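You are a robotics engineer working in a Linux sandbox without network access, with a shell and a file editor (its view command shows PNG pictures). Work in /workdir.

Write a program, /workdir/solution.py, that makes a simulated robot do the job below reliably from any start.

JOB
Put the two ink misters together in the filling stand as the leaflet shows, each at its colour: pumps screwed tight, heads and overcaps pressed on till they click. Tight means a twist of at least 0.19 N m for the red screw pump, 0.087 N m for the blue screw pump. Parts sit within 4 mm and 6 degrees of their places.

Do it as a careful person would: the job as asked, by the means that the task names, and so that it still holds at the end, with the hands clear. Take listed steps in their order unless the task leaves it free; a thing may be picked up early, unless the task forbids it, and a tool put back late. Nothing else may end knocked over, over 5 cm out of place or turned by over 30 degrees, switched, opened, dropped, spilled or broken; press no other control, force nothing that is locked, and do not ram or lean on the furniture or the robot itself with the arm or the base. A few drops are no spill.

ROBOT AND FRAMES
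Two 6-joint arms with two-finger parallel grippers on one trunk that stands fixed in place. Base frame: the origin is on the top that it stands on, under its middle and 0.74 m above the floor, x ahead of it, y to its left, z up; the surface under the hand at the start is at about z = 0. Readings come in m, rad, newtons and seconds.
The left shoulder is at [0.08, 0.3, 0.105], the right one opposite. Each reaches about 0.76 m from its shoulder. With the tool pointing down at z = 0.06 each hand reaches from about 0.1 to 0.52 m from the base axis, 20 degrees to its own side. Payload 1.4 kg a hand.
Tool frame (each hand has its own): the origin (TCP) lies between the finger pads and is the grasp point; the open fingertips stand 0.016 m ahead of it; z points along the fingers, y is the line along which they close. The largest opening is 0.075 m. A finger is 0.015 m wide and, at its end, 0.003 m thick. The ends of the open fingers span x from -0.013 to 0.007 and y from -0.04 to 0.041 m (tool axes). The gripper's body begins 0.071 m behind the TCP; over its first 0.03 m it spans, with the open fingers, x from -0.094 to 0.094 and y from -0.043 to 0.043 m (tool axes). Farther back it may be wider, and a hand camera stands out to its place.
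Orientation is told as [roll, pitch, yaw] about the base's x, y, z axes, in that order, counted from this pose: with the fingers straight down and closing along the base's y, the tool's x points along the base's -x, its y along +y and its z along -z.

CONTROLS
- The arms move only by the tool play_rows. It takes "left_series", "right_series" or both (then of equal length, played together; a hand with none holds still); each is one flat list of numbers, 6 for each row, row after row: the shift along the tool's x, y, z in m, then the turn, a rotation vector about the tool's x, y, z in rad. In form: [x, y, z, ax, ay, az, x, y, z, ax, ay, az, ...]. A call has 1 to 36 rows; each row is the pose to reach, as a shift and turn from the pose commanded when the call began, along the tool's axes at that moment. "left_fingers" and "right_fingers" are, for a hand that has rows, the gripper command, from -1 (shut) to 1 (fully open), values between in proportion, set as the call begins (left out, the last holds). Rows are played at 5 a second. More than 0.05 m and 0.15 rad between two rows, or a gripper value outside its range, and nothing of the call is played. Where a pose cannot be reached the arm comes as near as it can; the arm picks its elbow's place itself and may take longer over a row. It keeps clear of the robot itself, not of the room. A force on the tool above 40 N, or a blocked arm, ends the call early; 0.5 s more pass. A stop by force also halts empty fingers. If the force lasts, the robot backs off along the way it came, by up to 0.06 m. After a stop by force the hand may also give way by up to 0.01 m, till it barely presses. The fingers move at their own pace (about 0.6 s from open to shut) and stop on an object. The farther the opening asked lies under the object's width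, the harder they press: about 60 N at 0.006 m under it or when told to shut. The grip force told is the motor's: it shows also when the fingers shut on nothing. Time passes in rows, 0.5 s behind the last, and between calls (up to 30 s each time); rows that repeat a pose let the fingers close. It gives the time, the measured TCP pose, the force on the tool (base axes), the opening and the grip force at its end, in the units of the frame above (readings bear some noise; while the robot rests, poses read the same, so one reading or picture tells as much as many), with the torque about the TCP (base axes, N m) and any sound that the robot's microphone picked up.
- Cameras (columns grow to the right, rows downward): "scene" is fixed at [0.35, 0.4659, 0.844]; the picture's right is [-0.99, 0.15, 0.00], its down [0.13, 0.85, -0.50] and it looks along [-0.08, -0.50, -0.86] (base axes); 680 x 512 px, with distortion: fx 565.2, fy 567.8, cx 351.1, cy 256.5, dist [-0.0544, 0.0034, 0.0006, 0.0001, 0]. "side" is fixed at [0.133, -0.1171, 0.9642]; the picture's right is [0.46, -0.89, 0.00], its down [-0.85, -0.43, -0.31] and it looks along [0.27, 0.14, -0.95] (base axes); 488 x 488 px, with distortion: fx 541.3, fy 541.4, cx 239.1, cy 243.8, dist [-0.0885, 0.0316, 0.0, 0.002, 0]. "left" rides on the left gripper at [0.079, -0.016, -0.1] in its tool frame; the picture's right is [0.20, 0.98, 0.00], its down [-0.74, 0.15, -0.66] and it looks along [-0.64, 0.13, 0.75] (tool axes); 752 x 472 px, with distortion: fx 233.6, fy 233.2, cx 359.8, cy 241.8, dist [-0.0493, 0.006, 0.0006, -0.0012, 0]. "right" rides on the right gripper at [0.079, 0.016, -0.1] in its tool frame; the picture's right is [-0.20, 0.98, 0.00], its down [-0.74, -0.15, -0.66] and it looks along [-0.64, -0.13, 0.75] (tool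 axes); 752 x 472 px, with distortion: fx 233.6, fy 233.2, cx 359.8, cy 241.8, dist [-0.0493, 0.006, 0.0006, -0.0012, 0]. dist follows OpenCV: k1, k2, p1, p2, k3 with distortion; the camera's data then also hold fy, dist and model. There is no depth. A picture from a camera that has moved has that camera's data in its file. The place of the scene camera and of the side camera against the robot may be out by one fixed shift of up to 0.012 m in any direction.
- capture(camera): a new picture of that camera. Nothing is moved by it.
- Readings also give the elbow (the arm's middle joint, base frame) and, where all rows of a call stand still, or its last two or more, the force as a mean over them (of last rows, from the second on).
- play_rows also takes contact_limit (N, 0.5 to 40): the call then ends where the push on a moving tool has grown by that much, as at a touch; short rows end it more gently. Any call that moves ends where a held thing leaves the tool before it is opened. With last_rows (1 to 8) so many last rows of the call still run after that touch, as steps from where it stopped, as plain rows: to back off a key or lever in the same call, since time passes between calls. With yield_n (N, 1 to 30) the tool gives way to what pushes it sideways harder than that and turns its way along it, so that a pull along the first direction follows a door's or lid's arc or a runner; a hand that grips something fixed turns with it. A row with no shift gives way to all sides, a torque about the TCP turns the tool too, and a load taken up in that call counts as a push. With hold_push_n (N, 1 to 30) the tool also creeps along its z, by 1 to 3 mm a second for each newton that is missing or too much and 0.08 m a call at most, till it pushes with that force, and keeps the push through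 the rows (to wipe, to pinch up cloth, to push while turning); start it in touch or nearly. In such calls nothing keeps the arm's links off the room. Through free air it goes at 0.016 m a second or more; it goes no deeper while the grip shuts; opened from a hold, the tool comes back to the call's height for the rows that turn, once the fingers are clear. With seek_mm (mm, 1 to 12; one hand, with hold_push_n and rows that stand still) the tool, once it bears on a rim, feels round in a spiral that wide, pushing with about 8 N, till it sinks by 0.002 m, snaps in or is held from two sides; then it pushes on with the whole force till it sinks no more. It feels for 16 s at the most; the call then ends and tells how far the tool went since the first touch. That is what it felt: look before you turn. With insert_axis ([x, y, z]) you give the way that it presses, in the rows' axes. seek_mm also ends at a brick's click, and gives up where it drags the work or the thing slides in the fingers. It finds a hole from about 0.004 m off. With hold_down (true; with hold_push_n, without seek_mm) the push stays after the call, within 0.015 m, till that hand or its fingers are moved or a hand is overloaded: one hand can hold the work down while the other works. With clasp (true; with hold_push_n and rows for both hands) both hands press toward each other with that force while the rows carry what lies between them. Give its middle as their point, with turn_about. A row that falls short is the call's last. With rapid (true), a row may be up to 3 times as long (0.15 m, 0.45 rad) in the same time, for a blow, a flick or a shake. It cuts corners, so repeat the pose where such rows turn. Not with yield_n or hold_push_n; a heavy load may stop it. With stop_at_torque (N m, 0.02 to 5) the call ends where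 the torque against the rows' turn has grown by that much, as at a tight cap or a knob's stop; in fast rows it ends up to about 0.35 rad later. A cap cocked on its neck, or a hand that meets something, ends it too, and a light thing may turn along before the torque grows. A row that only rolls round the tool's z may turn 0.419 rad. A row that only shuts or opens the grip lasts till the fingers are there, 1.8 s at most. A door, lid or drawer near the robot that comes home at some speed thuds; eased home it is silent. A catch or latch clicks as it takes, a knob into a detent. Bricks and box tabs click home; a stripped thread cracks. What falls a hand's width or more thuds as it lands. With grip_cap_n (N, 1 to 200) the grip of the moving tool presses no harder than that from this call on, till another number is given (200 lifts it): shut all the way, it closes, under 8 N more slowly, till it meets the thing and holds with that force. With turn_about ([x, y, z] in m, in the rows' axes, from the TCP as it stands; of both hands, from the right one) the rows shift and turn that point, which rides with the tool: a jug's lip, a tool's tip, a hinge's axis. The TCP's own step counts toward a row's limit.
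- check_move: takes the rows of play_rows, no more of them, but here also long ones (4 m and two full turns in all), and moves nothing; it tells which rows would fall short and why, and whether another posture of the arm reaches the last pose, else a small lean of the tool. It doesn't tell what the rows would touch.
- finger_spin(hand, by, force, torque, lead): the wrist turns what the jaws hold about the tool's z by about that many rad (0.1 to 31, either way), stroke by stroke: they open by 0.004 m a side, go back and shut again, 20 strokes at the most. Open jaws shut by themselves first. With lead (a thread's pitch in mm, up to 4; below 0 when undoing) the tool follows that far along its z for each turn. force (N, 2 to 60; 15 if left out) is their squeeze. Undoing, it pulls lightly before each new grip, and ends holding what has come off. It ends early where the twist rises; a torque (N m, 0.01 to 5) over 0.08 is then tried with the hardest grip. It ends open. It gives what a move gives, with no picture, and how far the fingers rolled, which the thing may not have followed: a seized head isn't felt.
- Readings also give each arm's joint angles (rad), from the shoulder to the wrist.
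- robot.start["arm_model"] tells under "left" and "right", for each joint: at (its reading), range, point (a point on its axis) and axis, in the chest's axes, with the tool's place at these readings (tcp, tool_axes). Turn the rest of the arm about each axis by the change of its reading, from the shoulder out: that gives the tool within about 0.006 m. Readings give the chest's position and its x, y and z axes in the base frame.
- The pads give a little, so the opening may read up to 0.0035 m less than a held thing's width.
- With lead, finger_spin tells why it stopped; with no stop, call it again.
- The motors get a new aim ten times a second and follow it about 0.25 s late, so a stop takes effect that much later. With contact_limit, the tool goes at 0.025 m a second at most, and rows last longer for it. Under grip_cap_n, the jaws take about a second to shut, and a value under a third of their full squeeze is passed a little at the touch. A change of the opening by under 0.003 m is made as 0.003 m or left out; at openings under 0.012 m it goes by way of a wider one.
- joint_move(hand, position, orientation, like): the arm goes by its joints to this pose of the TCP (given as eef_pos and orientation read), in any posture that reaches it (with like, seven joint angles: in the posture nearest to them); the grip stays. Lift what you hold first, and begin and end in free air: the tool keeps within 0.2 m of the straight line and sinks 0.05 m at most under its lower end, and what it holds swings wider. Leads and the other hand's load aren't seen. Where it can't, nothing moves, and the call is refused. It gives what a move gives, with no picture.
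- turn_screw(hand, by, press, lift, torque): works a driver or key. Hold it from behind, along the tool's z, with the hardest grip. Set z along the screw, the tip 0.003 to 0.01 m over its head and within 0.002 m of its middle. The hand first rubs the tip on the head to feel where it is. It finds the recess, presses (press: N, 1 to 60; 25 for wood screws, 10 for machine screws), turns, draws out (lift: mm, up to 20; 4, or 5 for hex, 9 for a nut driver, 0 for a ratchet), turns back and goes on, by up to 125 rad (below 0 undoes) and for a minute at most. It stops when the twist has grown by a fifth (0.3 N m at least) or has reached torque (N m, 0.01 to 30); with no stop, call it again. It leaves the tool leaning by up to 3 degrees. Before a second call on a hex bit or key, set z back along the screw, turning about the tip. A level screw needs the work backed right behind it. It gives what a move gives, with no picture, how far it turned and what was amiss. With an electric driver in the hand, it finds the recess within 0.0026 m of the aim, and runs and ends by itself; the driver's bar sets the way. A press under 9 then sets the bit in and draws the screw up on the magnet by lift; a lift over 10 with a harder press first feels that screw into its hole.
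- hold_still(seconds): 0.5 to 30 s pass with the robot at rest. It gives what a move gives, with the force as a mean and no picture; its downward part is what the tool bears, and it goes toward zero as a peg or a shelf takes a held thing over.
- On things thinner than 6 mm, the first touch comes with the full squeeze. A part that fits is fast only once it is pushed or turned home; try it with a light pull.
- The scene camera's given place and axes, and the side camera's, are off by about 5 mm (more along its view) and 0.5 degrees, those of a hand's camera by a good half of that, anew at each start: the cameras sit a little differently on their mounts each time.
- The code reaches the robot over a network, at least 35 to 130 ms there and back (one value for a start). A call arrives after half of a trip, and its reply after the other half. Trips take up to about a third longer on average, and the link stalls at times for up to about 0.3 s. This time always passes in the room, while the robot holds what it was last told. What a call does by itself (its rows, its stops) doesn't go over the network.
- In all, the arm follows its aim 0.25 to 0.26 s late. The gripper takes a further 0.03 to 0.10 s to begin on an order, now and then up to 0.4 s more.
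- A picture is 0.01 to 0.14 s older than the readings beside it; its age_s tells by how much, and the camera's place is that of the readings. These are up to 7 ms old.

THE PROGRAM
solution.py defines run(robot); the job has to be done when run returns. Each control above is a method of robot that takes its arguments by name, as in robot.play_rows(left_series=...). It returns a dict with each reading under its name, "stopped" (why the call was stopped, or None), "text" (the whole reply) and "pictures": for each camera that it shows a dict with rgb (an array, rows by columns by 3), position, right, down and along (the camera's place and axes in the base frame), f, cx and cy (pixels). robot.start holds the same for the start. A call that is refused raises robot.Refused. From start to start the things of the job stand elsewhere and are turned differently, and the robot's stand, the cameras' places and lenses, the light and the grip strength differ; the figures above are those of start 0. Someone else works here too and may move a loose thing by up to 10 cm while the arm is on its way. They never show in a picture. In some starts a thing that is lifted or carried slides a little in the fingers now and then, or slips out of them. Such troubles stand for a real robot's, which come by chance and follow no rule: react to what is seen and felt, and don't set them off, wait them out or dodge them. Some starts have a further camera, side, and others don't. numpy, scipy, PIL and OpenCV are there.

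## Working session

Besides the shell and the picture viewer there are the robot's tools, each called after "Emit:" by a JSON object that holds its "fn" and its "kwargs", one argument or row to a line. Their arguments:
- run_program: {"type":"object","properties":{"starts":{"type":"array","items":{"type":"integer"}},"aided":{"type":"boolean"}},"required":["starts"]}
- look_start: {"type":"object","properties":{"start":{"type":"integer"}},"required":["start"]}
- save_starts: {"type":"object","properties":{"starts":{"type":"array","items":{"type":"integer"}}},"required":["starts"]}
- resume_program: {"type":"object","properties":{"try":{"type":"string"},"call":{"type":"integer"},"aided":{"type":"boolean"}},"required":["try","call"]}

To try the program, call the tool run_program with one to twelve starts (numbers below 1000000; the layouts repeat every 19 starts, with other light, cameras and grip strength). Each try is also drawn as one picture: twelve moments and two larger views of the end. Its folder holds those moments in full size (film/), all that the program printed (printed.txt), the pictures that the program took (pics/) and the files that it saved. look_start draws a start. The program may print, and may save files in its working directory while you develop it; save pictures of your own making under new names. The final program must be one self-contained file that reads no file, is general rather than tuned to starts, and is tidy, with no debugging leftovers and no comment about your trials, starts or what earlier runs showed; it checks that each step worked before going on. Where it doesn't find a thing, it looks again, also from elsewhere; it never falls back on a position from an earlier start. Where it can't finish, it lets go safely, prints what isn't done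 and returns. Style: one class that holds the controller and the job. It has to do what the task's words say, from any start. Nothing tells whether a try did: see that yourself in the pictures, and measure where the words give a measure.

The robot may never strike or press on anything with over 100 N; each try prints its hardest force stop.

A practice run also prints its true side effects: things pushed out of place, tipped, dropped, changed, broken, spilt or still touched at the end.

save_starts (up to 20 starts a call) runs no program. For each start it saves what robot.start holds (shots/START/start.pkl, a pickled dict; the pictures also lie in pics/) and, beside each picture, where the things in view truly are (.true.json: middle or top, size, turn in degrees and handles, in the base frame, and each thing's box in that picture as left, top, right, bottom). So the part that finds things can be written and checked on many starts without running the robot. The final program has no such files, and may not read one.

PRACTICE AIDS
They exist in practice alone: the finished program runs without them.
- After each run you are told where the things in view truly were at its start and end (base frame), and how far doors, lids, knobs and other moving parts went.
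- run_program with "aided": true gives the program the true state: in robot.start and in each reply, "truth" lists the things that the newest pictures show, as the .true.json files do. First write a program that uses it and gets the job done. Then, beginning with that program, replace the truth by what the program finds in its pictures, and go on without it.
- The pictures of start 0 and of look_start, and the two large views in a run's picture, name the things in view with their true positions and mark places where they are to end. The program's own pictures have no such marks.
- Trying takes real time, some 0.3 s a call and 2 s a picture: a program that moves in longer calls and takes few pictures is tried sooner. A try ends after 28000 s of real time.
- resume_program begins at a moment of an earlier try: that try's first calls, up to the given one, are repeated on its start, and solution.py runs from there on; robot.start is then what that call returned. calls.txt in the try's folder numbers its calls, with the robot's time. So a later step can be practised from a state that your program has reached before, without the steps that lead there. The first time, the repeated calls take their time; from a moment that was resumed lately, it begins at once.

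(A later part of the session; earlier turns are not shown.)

View /workdir/view/all_111_start96.png

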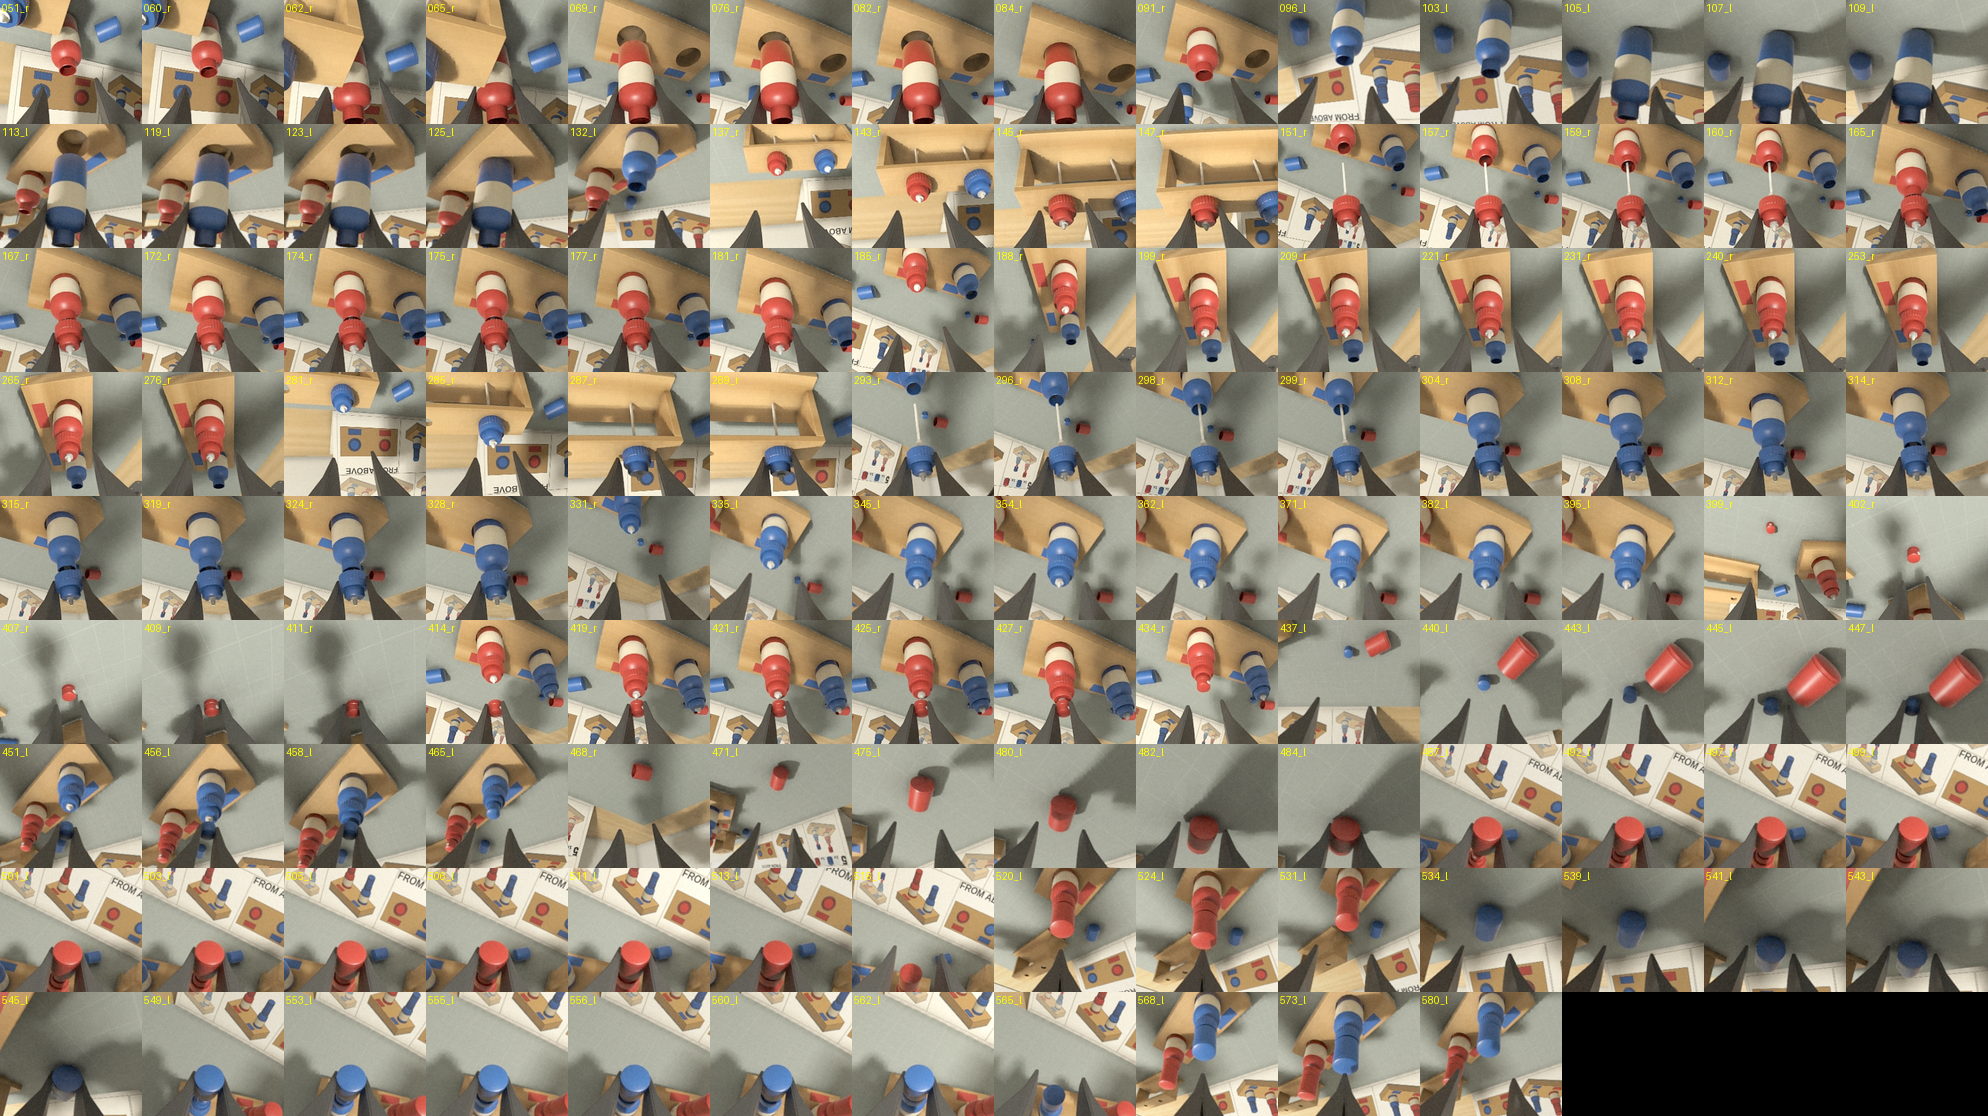

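View /workdir/view/all_111_start97.png

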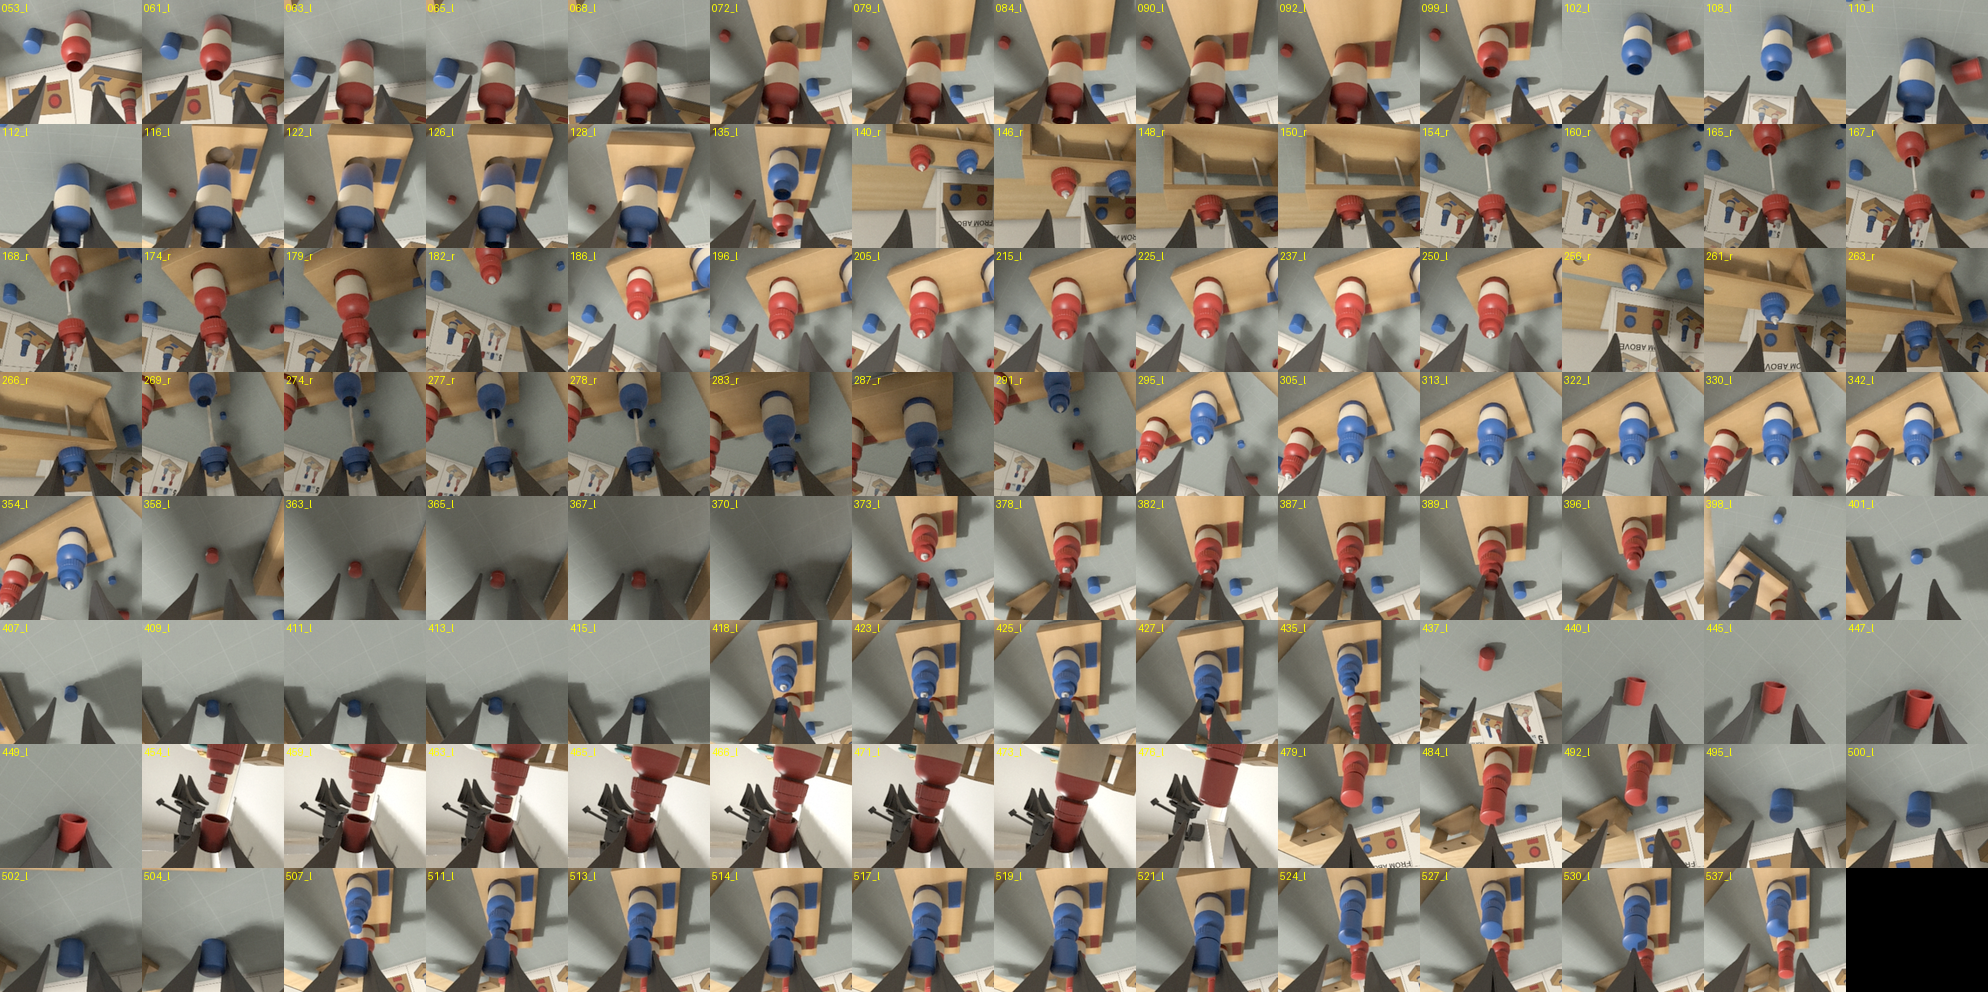

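View /workdir/view/all_111_start98.png

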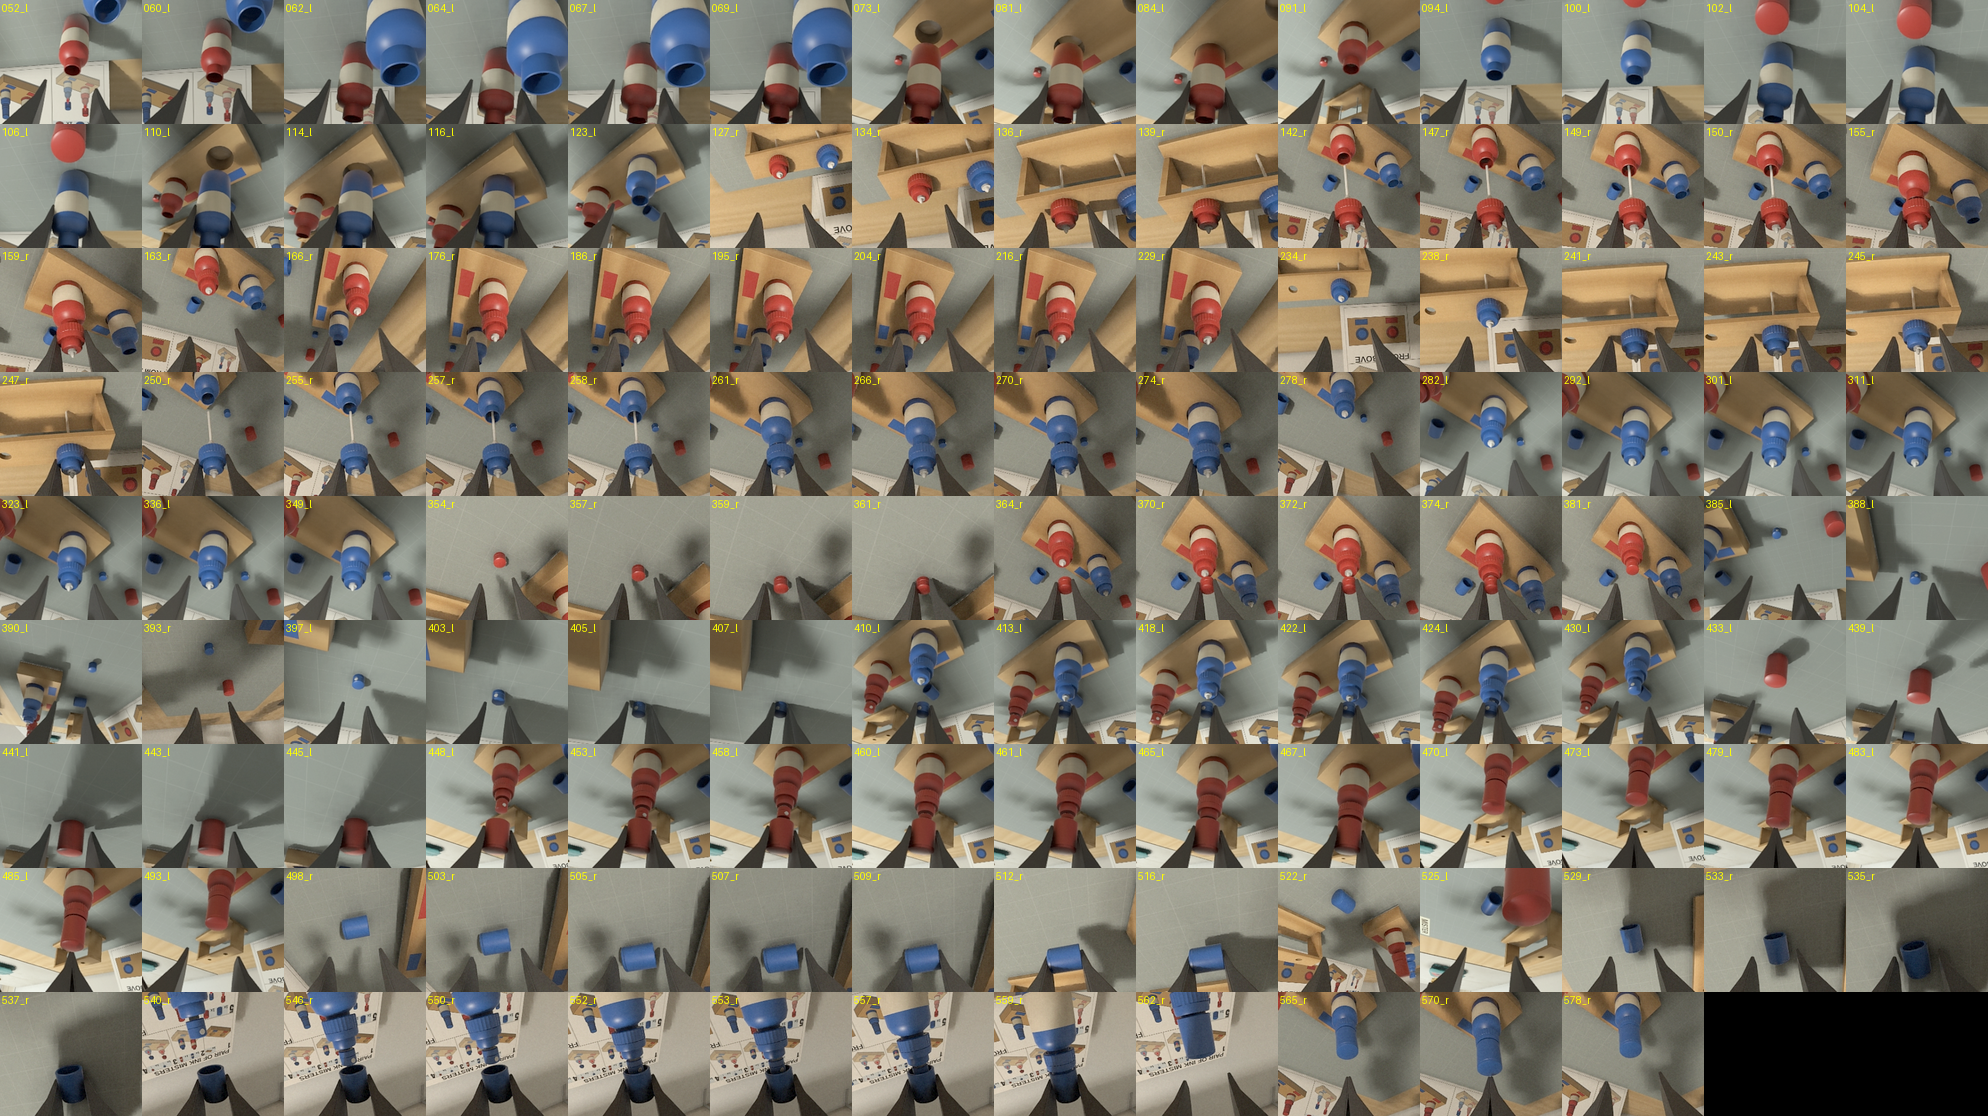

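View /workdir/view/all_112_start99.png

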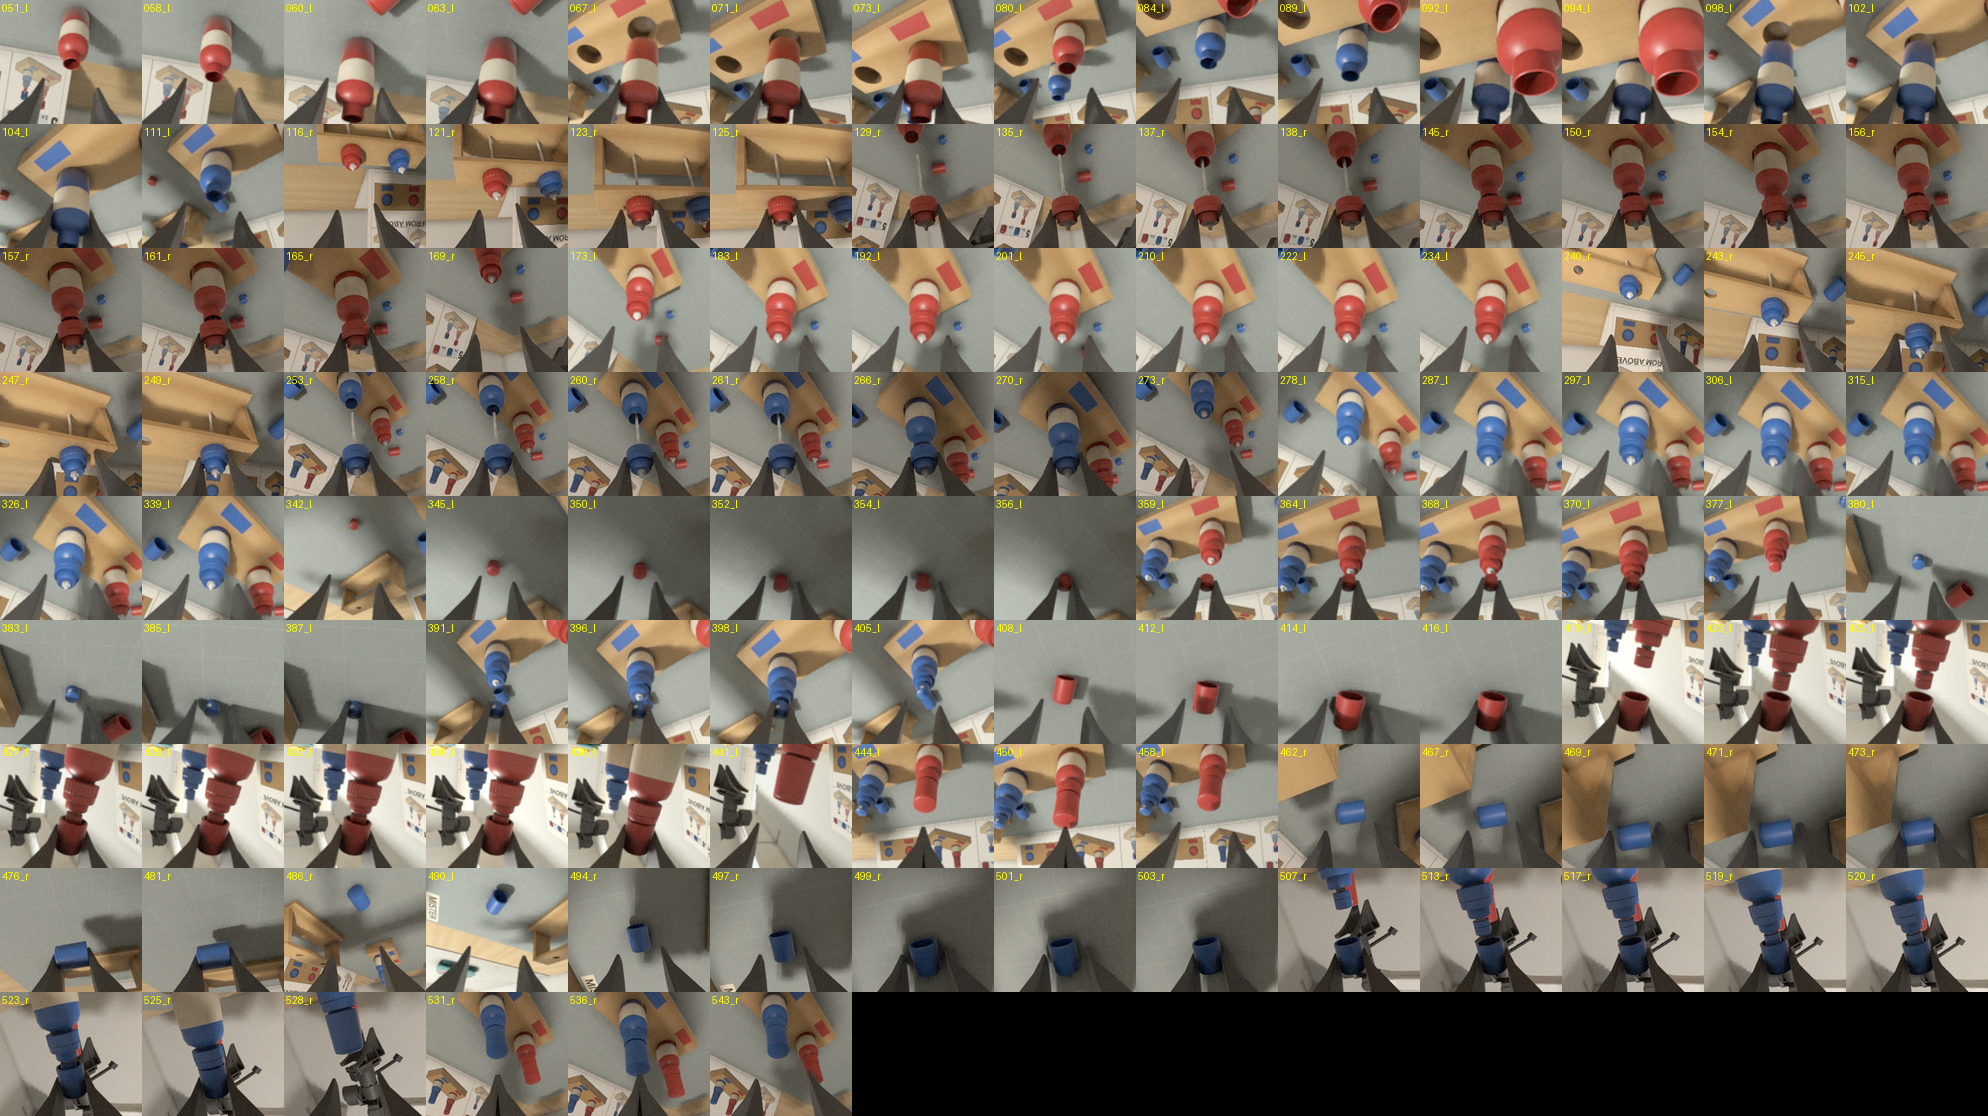

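View /workdir/view/all_112_start102.png

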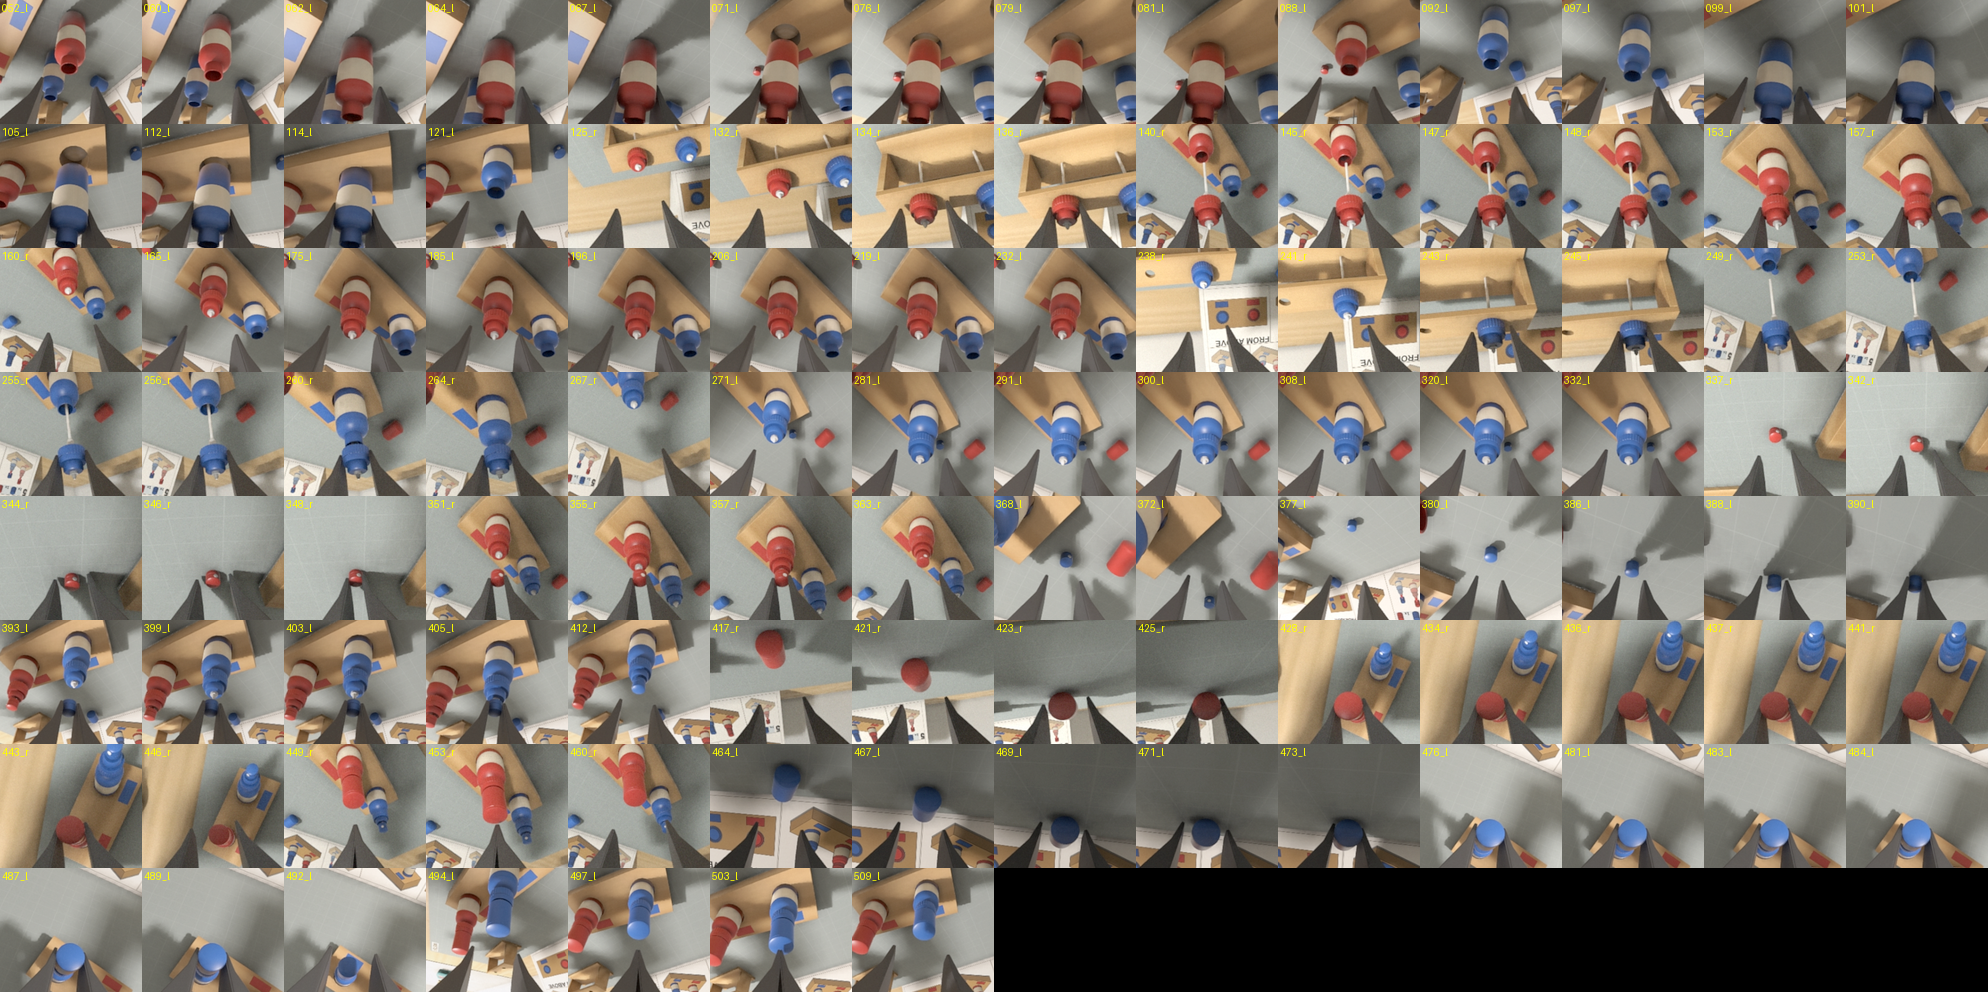

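View /workdir/view/all_113_start104.png

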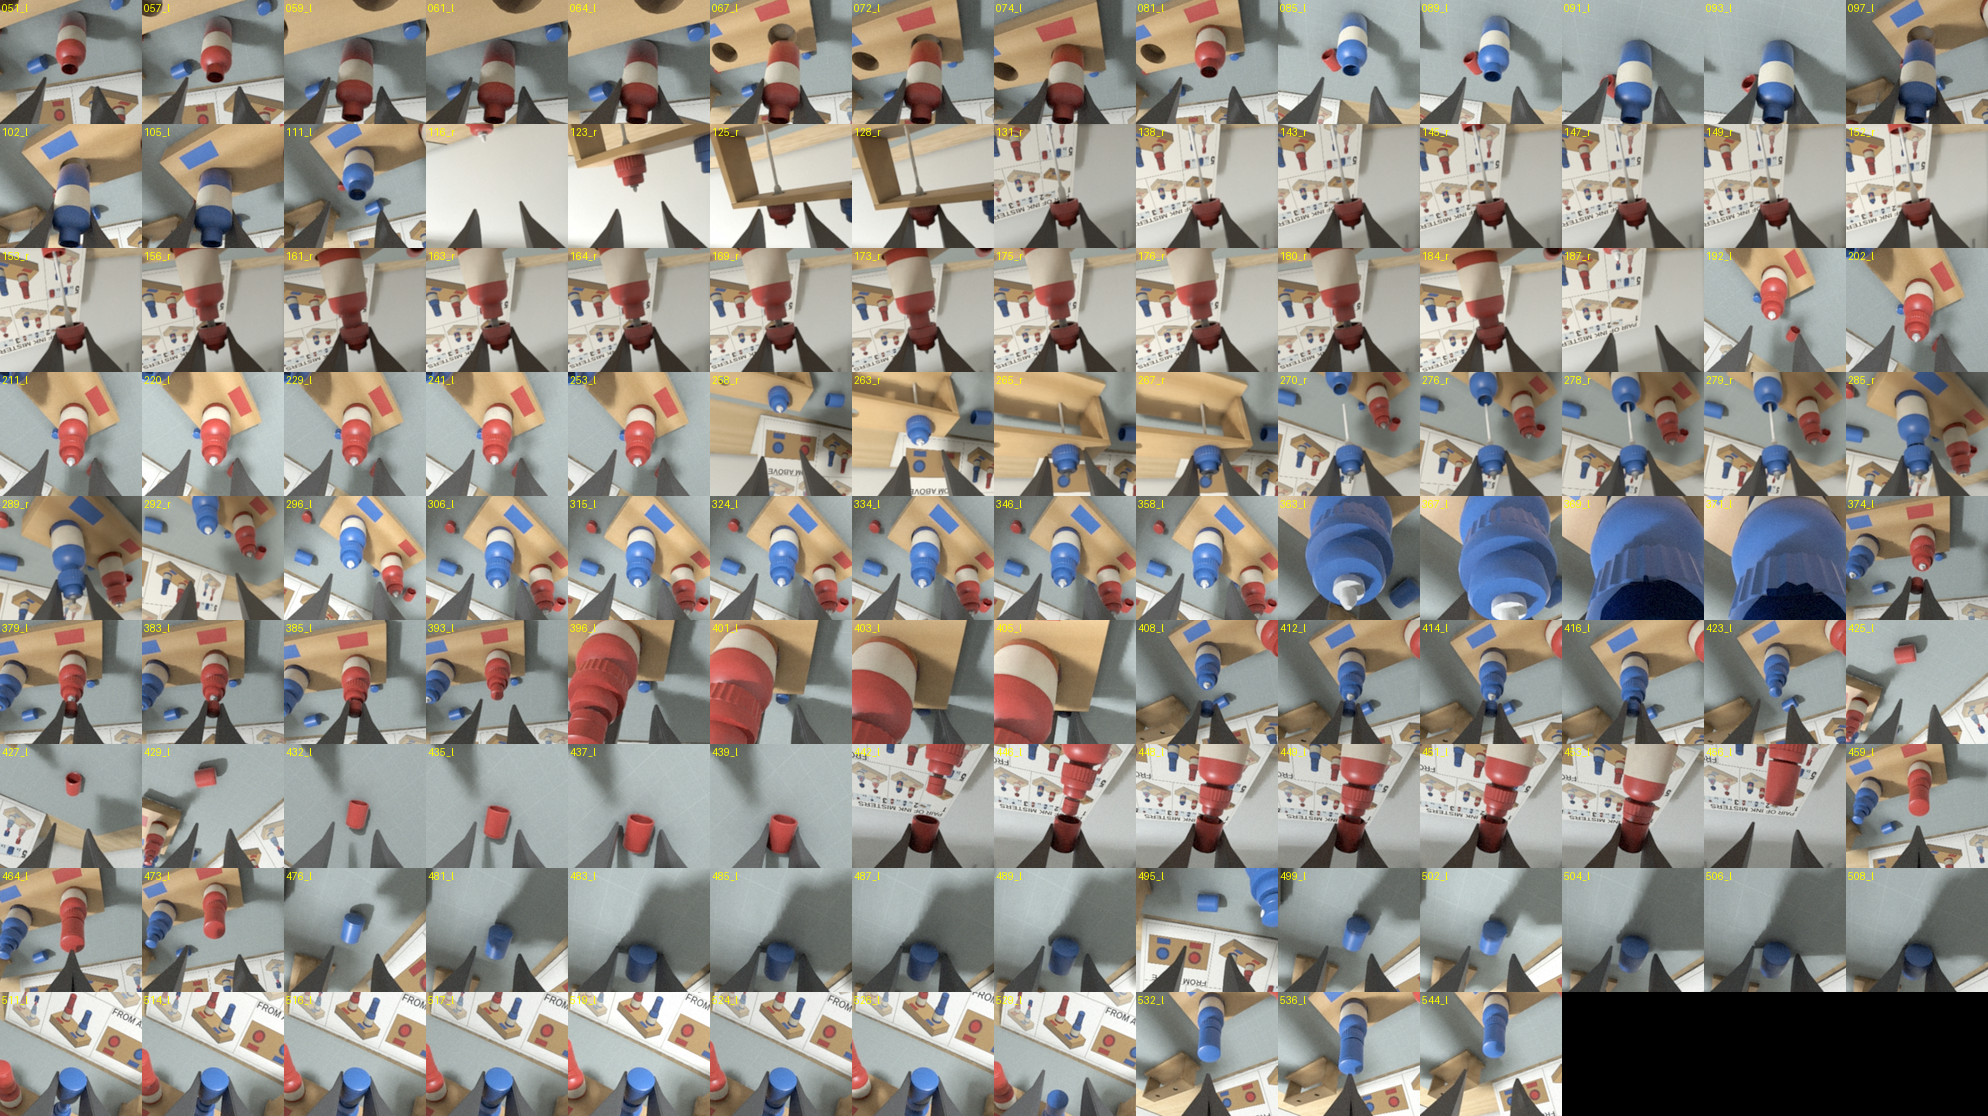

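View /workdir/view/all_113_start105.png

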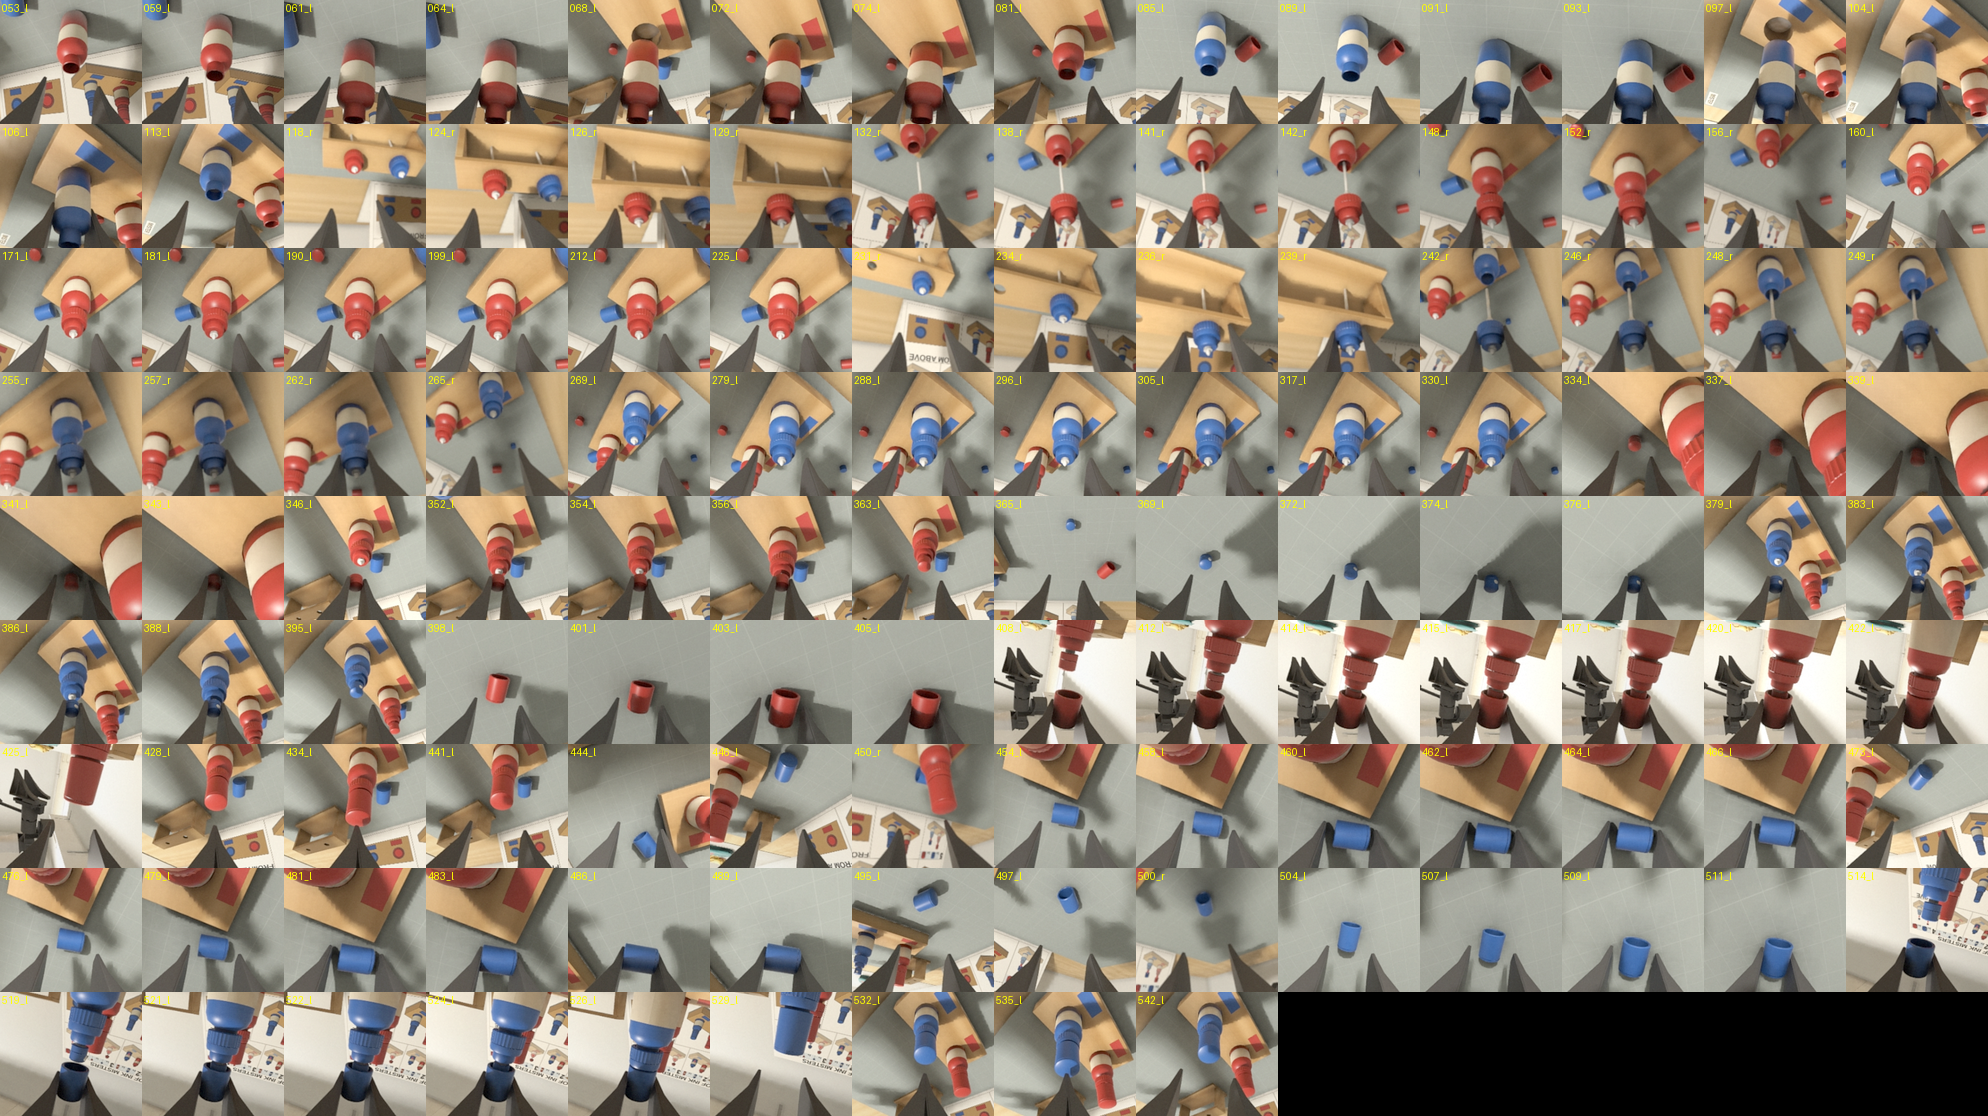

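View /workdir/view/all_113_start106.png

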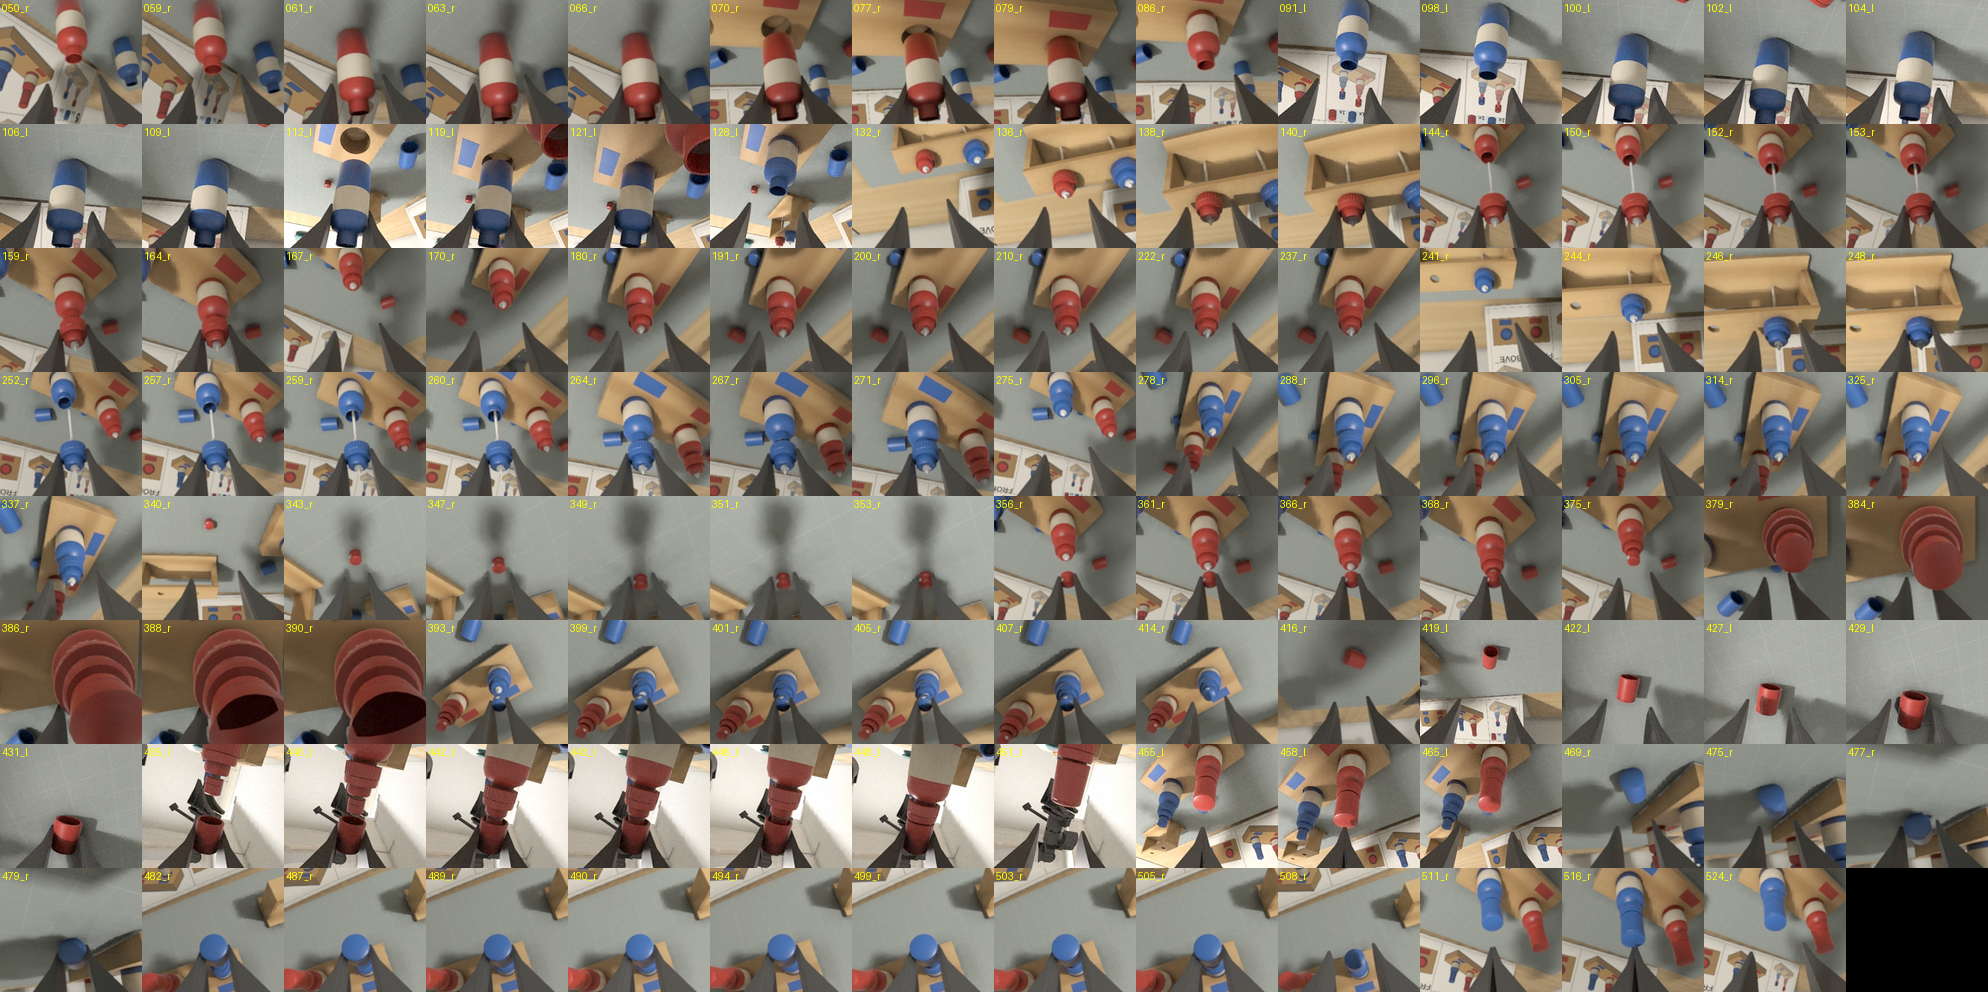

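```bash
cd /workdir && md5sum solution.py cand_v110.py runs/113_start106/solution.py runs/111_start107/solution.py; grep -n "open(\|pickle\|np.load\|truth\|import \|print(" solution.py; grep -c "^class " solution.py; grep -n -i "#.*\(start [0-9]\|trial\|run [0-9]\)" solution.py
```

```text
f41404d7564053dc1d071c5f22d595f9  solution.py
f41404d7564053dc1d071c5f22d595f9  cand_v110.py
f41404d7564053dc1d071c5f22d595f9  runs/113_start106/solution.py
f41404d7564053dc1d071c5f22d595f9  runs/111_start107/solution.py
2:from contextlib import suppress
3:from itertools import product
4:from types import SimpleNamespace as Record
6:import cv2
7:import numpy as np
8:from scipy.linalg import block_diag
9:from scipy.spatial import ConvexHull
1928:            print("Both misters are put together.")
1930:            print(f"Stopped, since {trouble}. Not done: {', '.join(map(name_of, self.undone()))}.")
1
```

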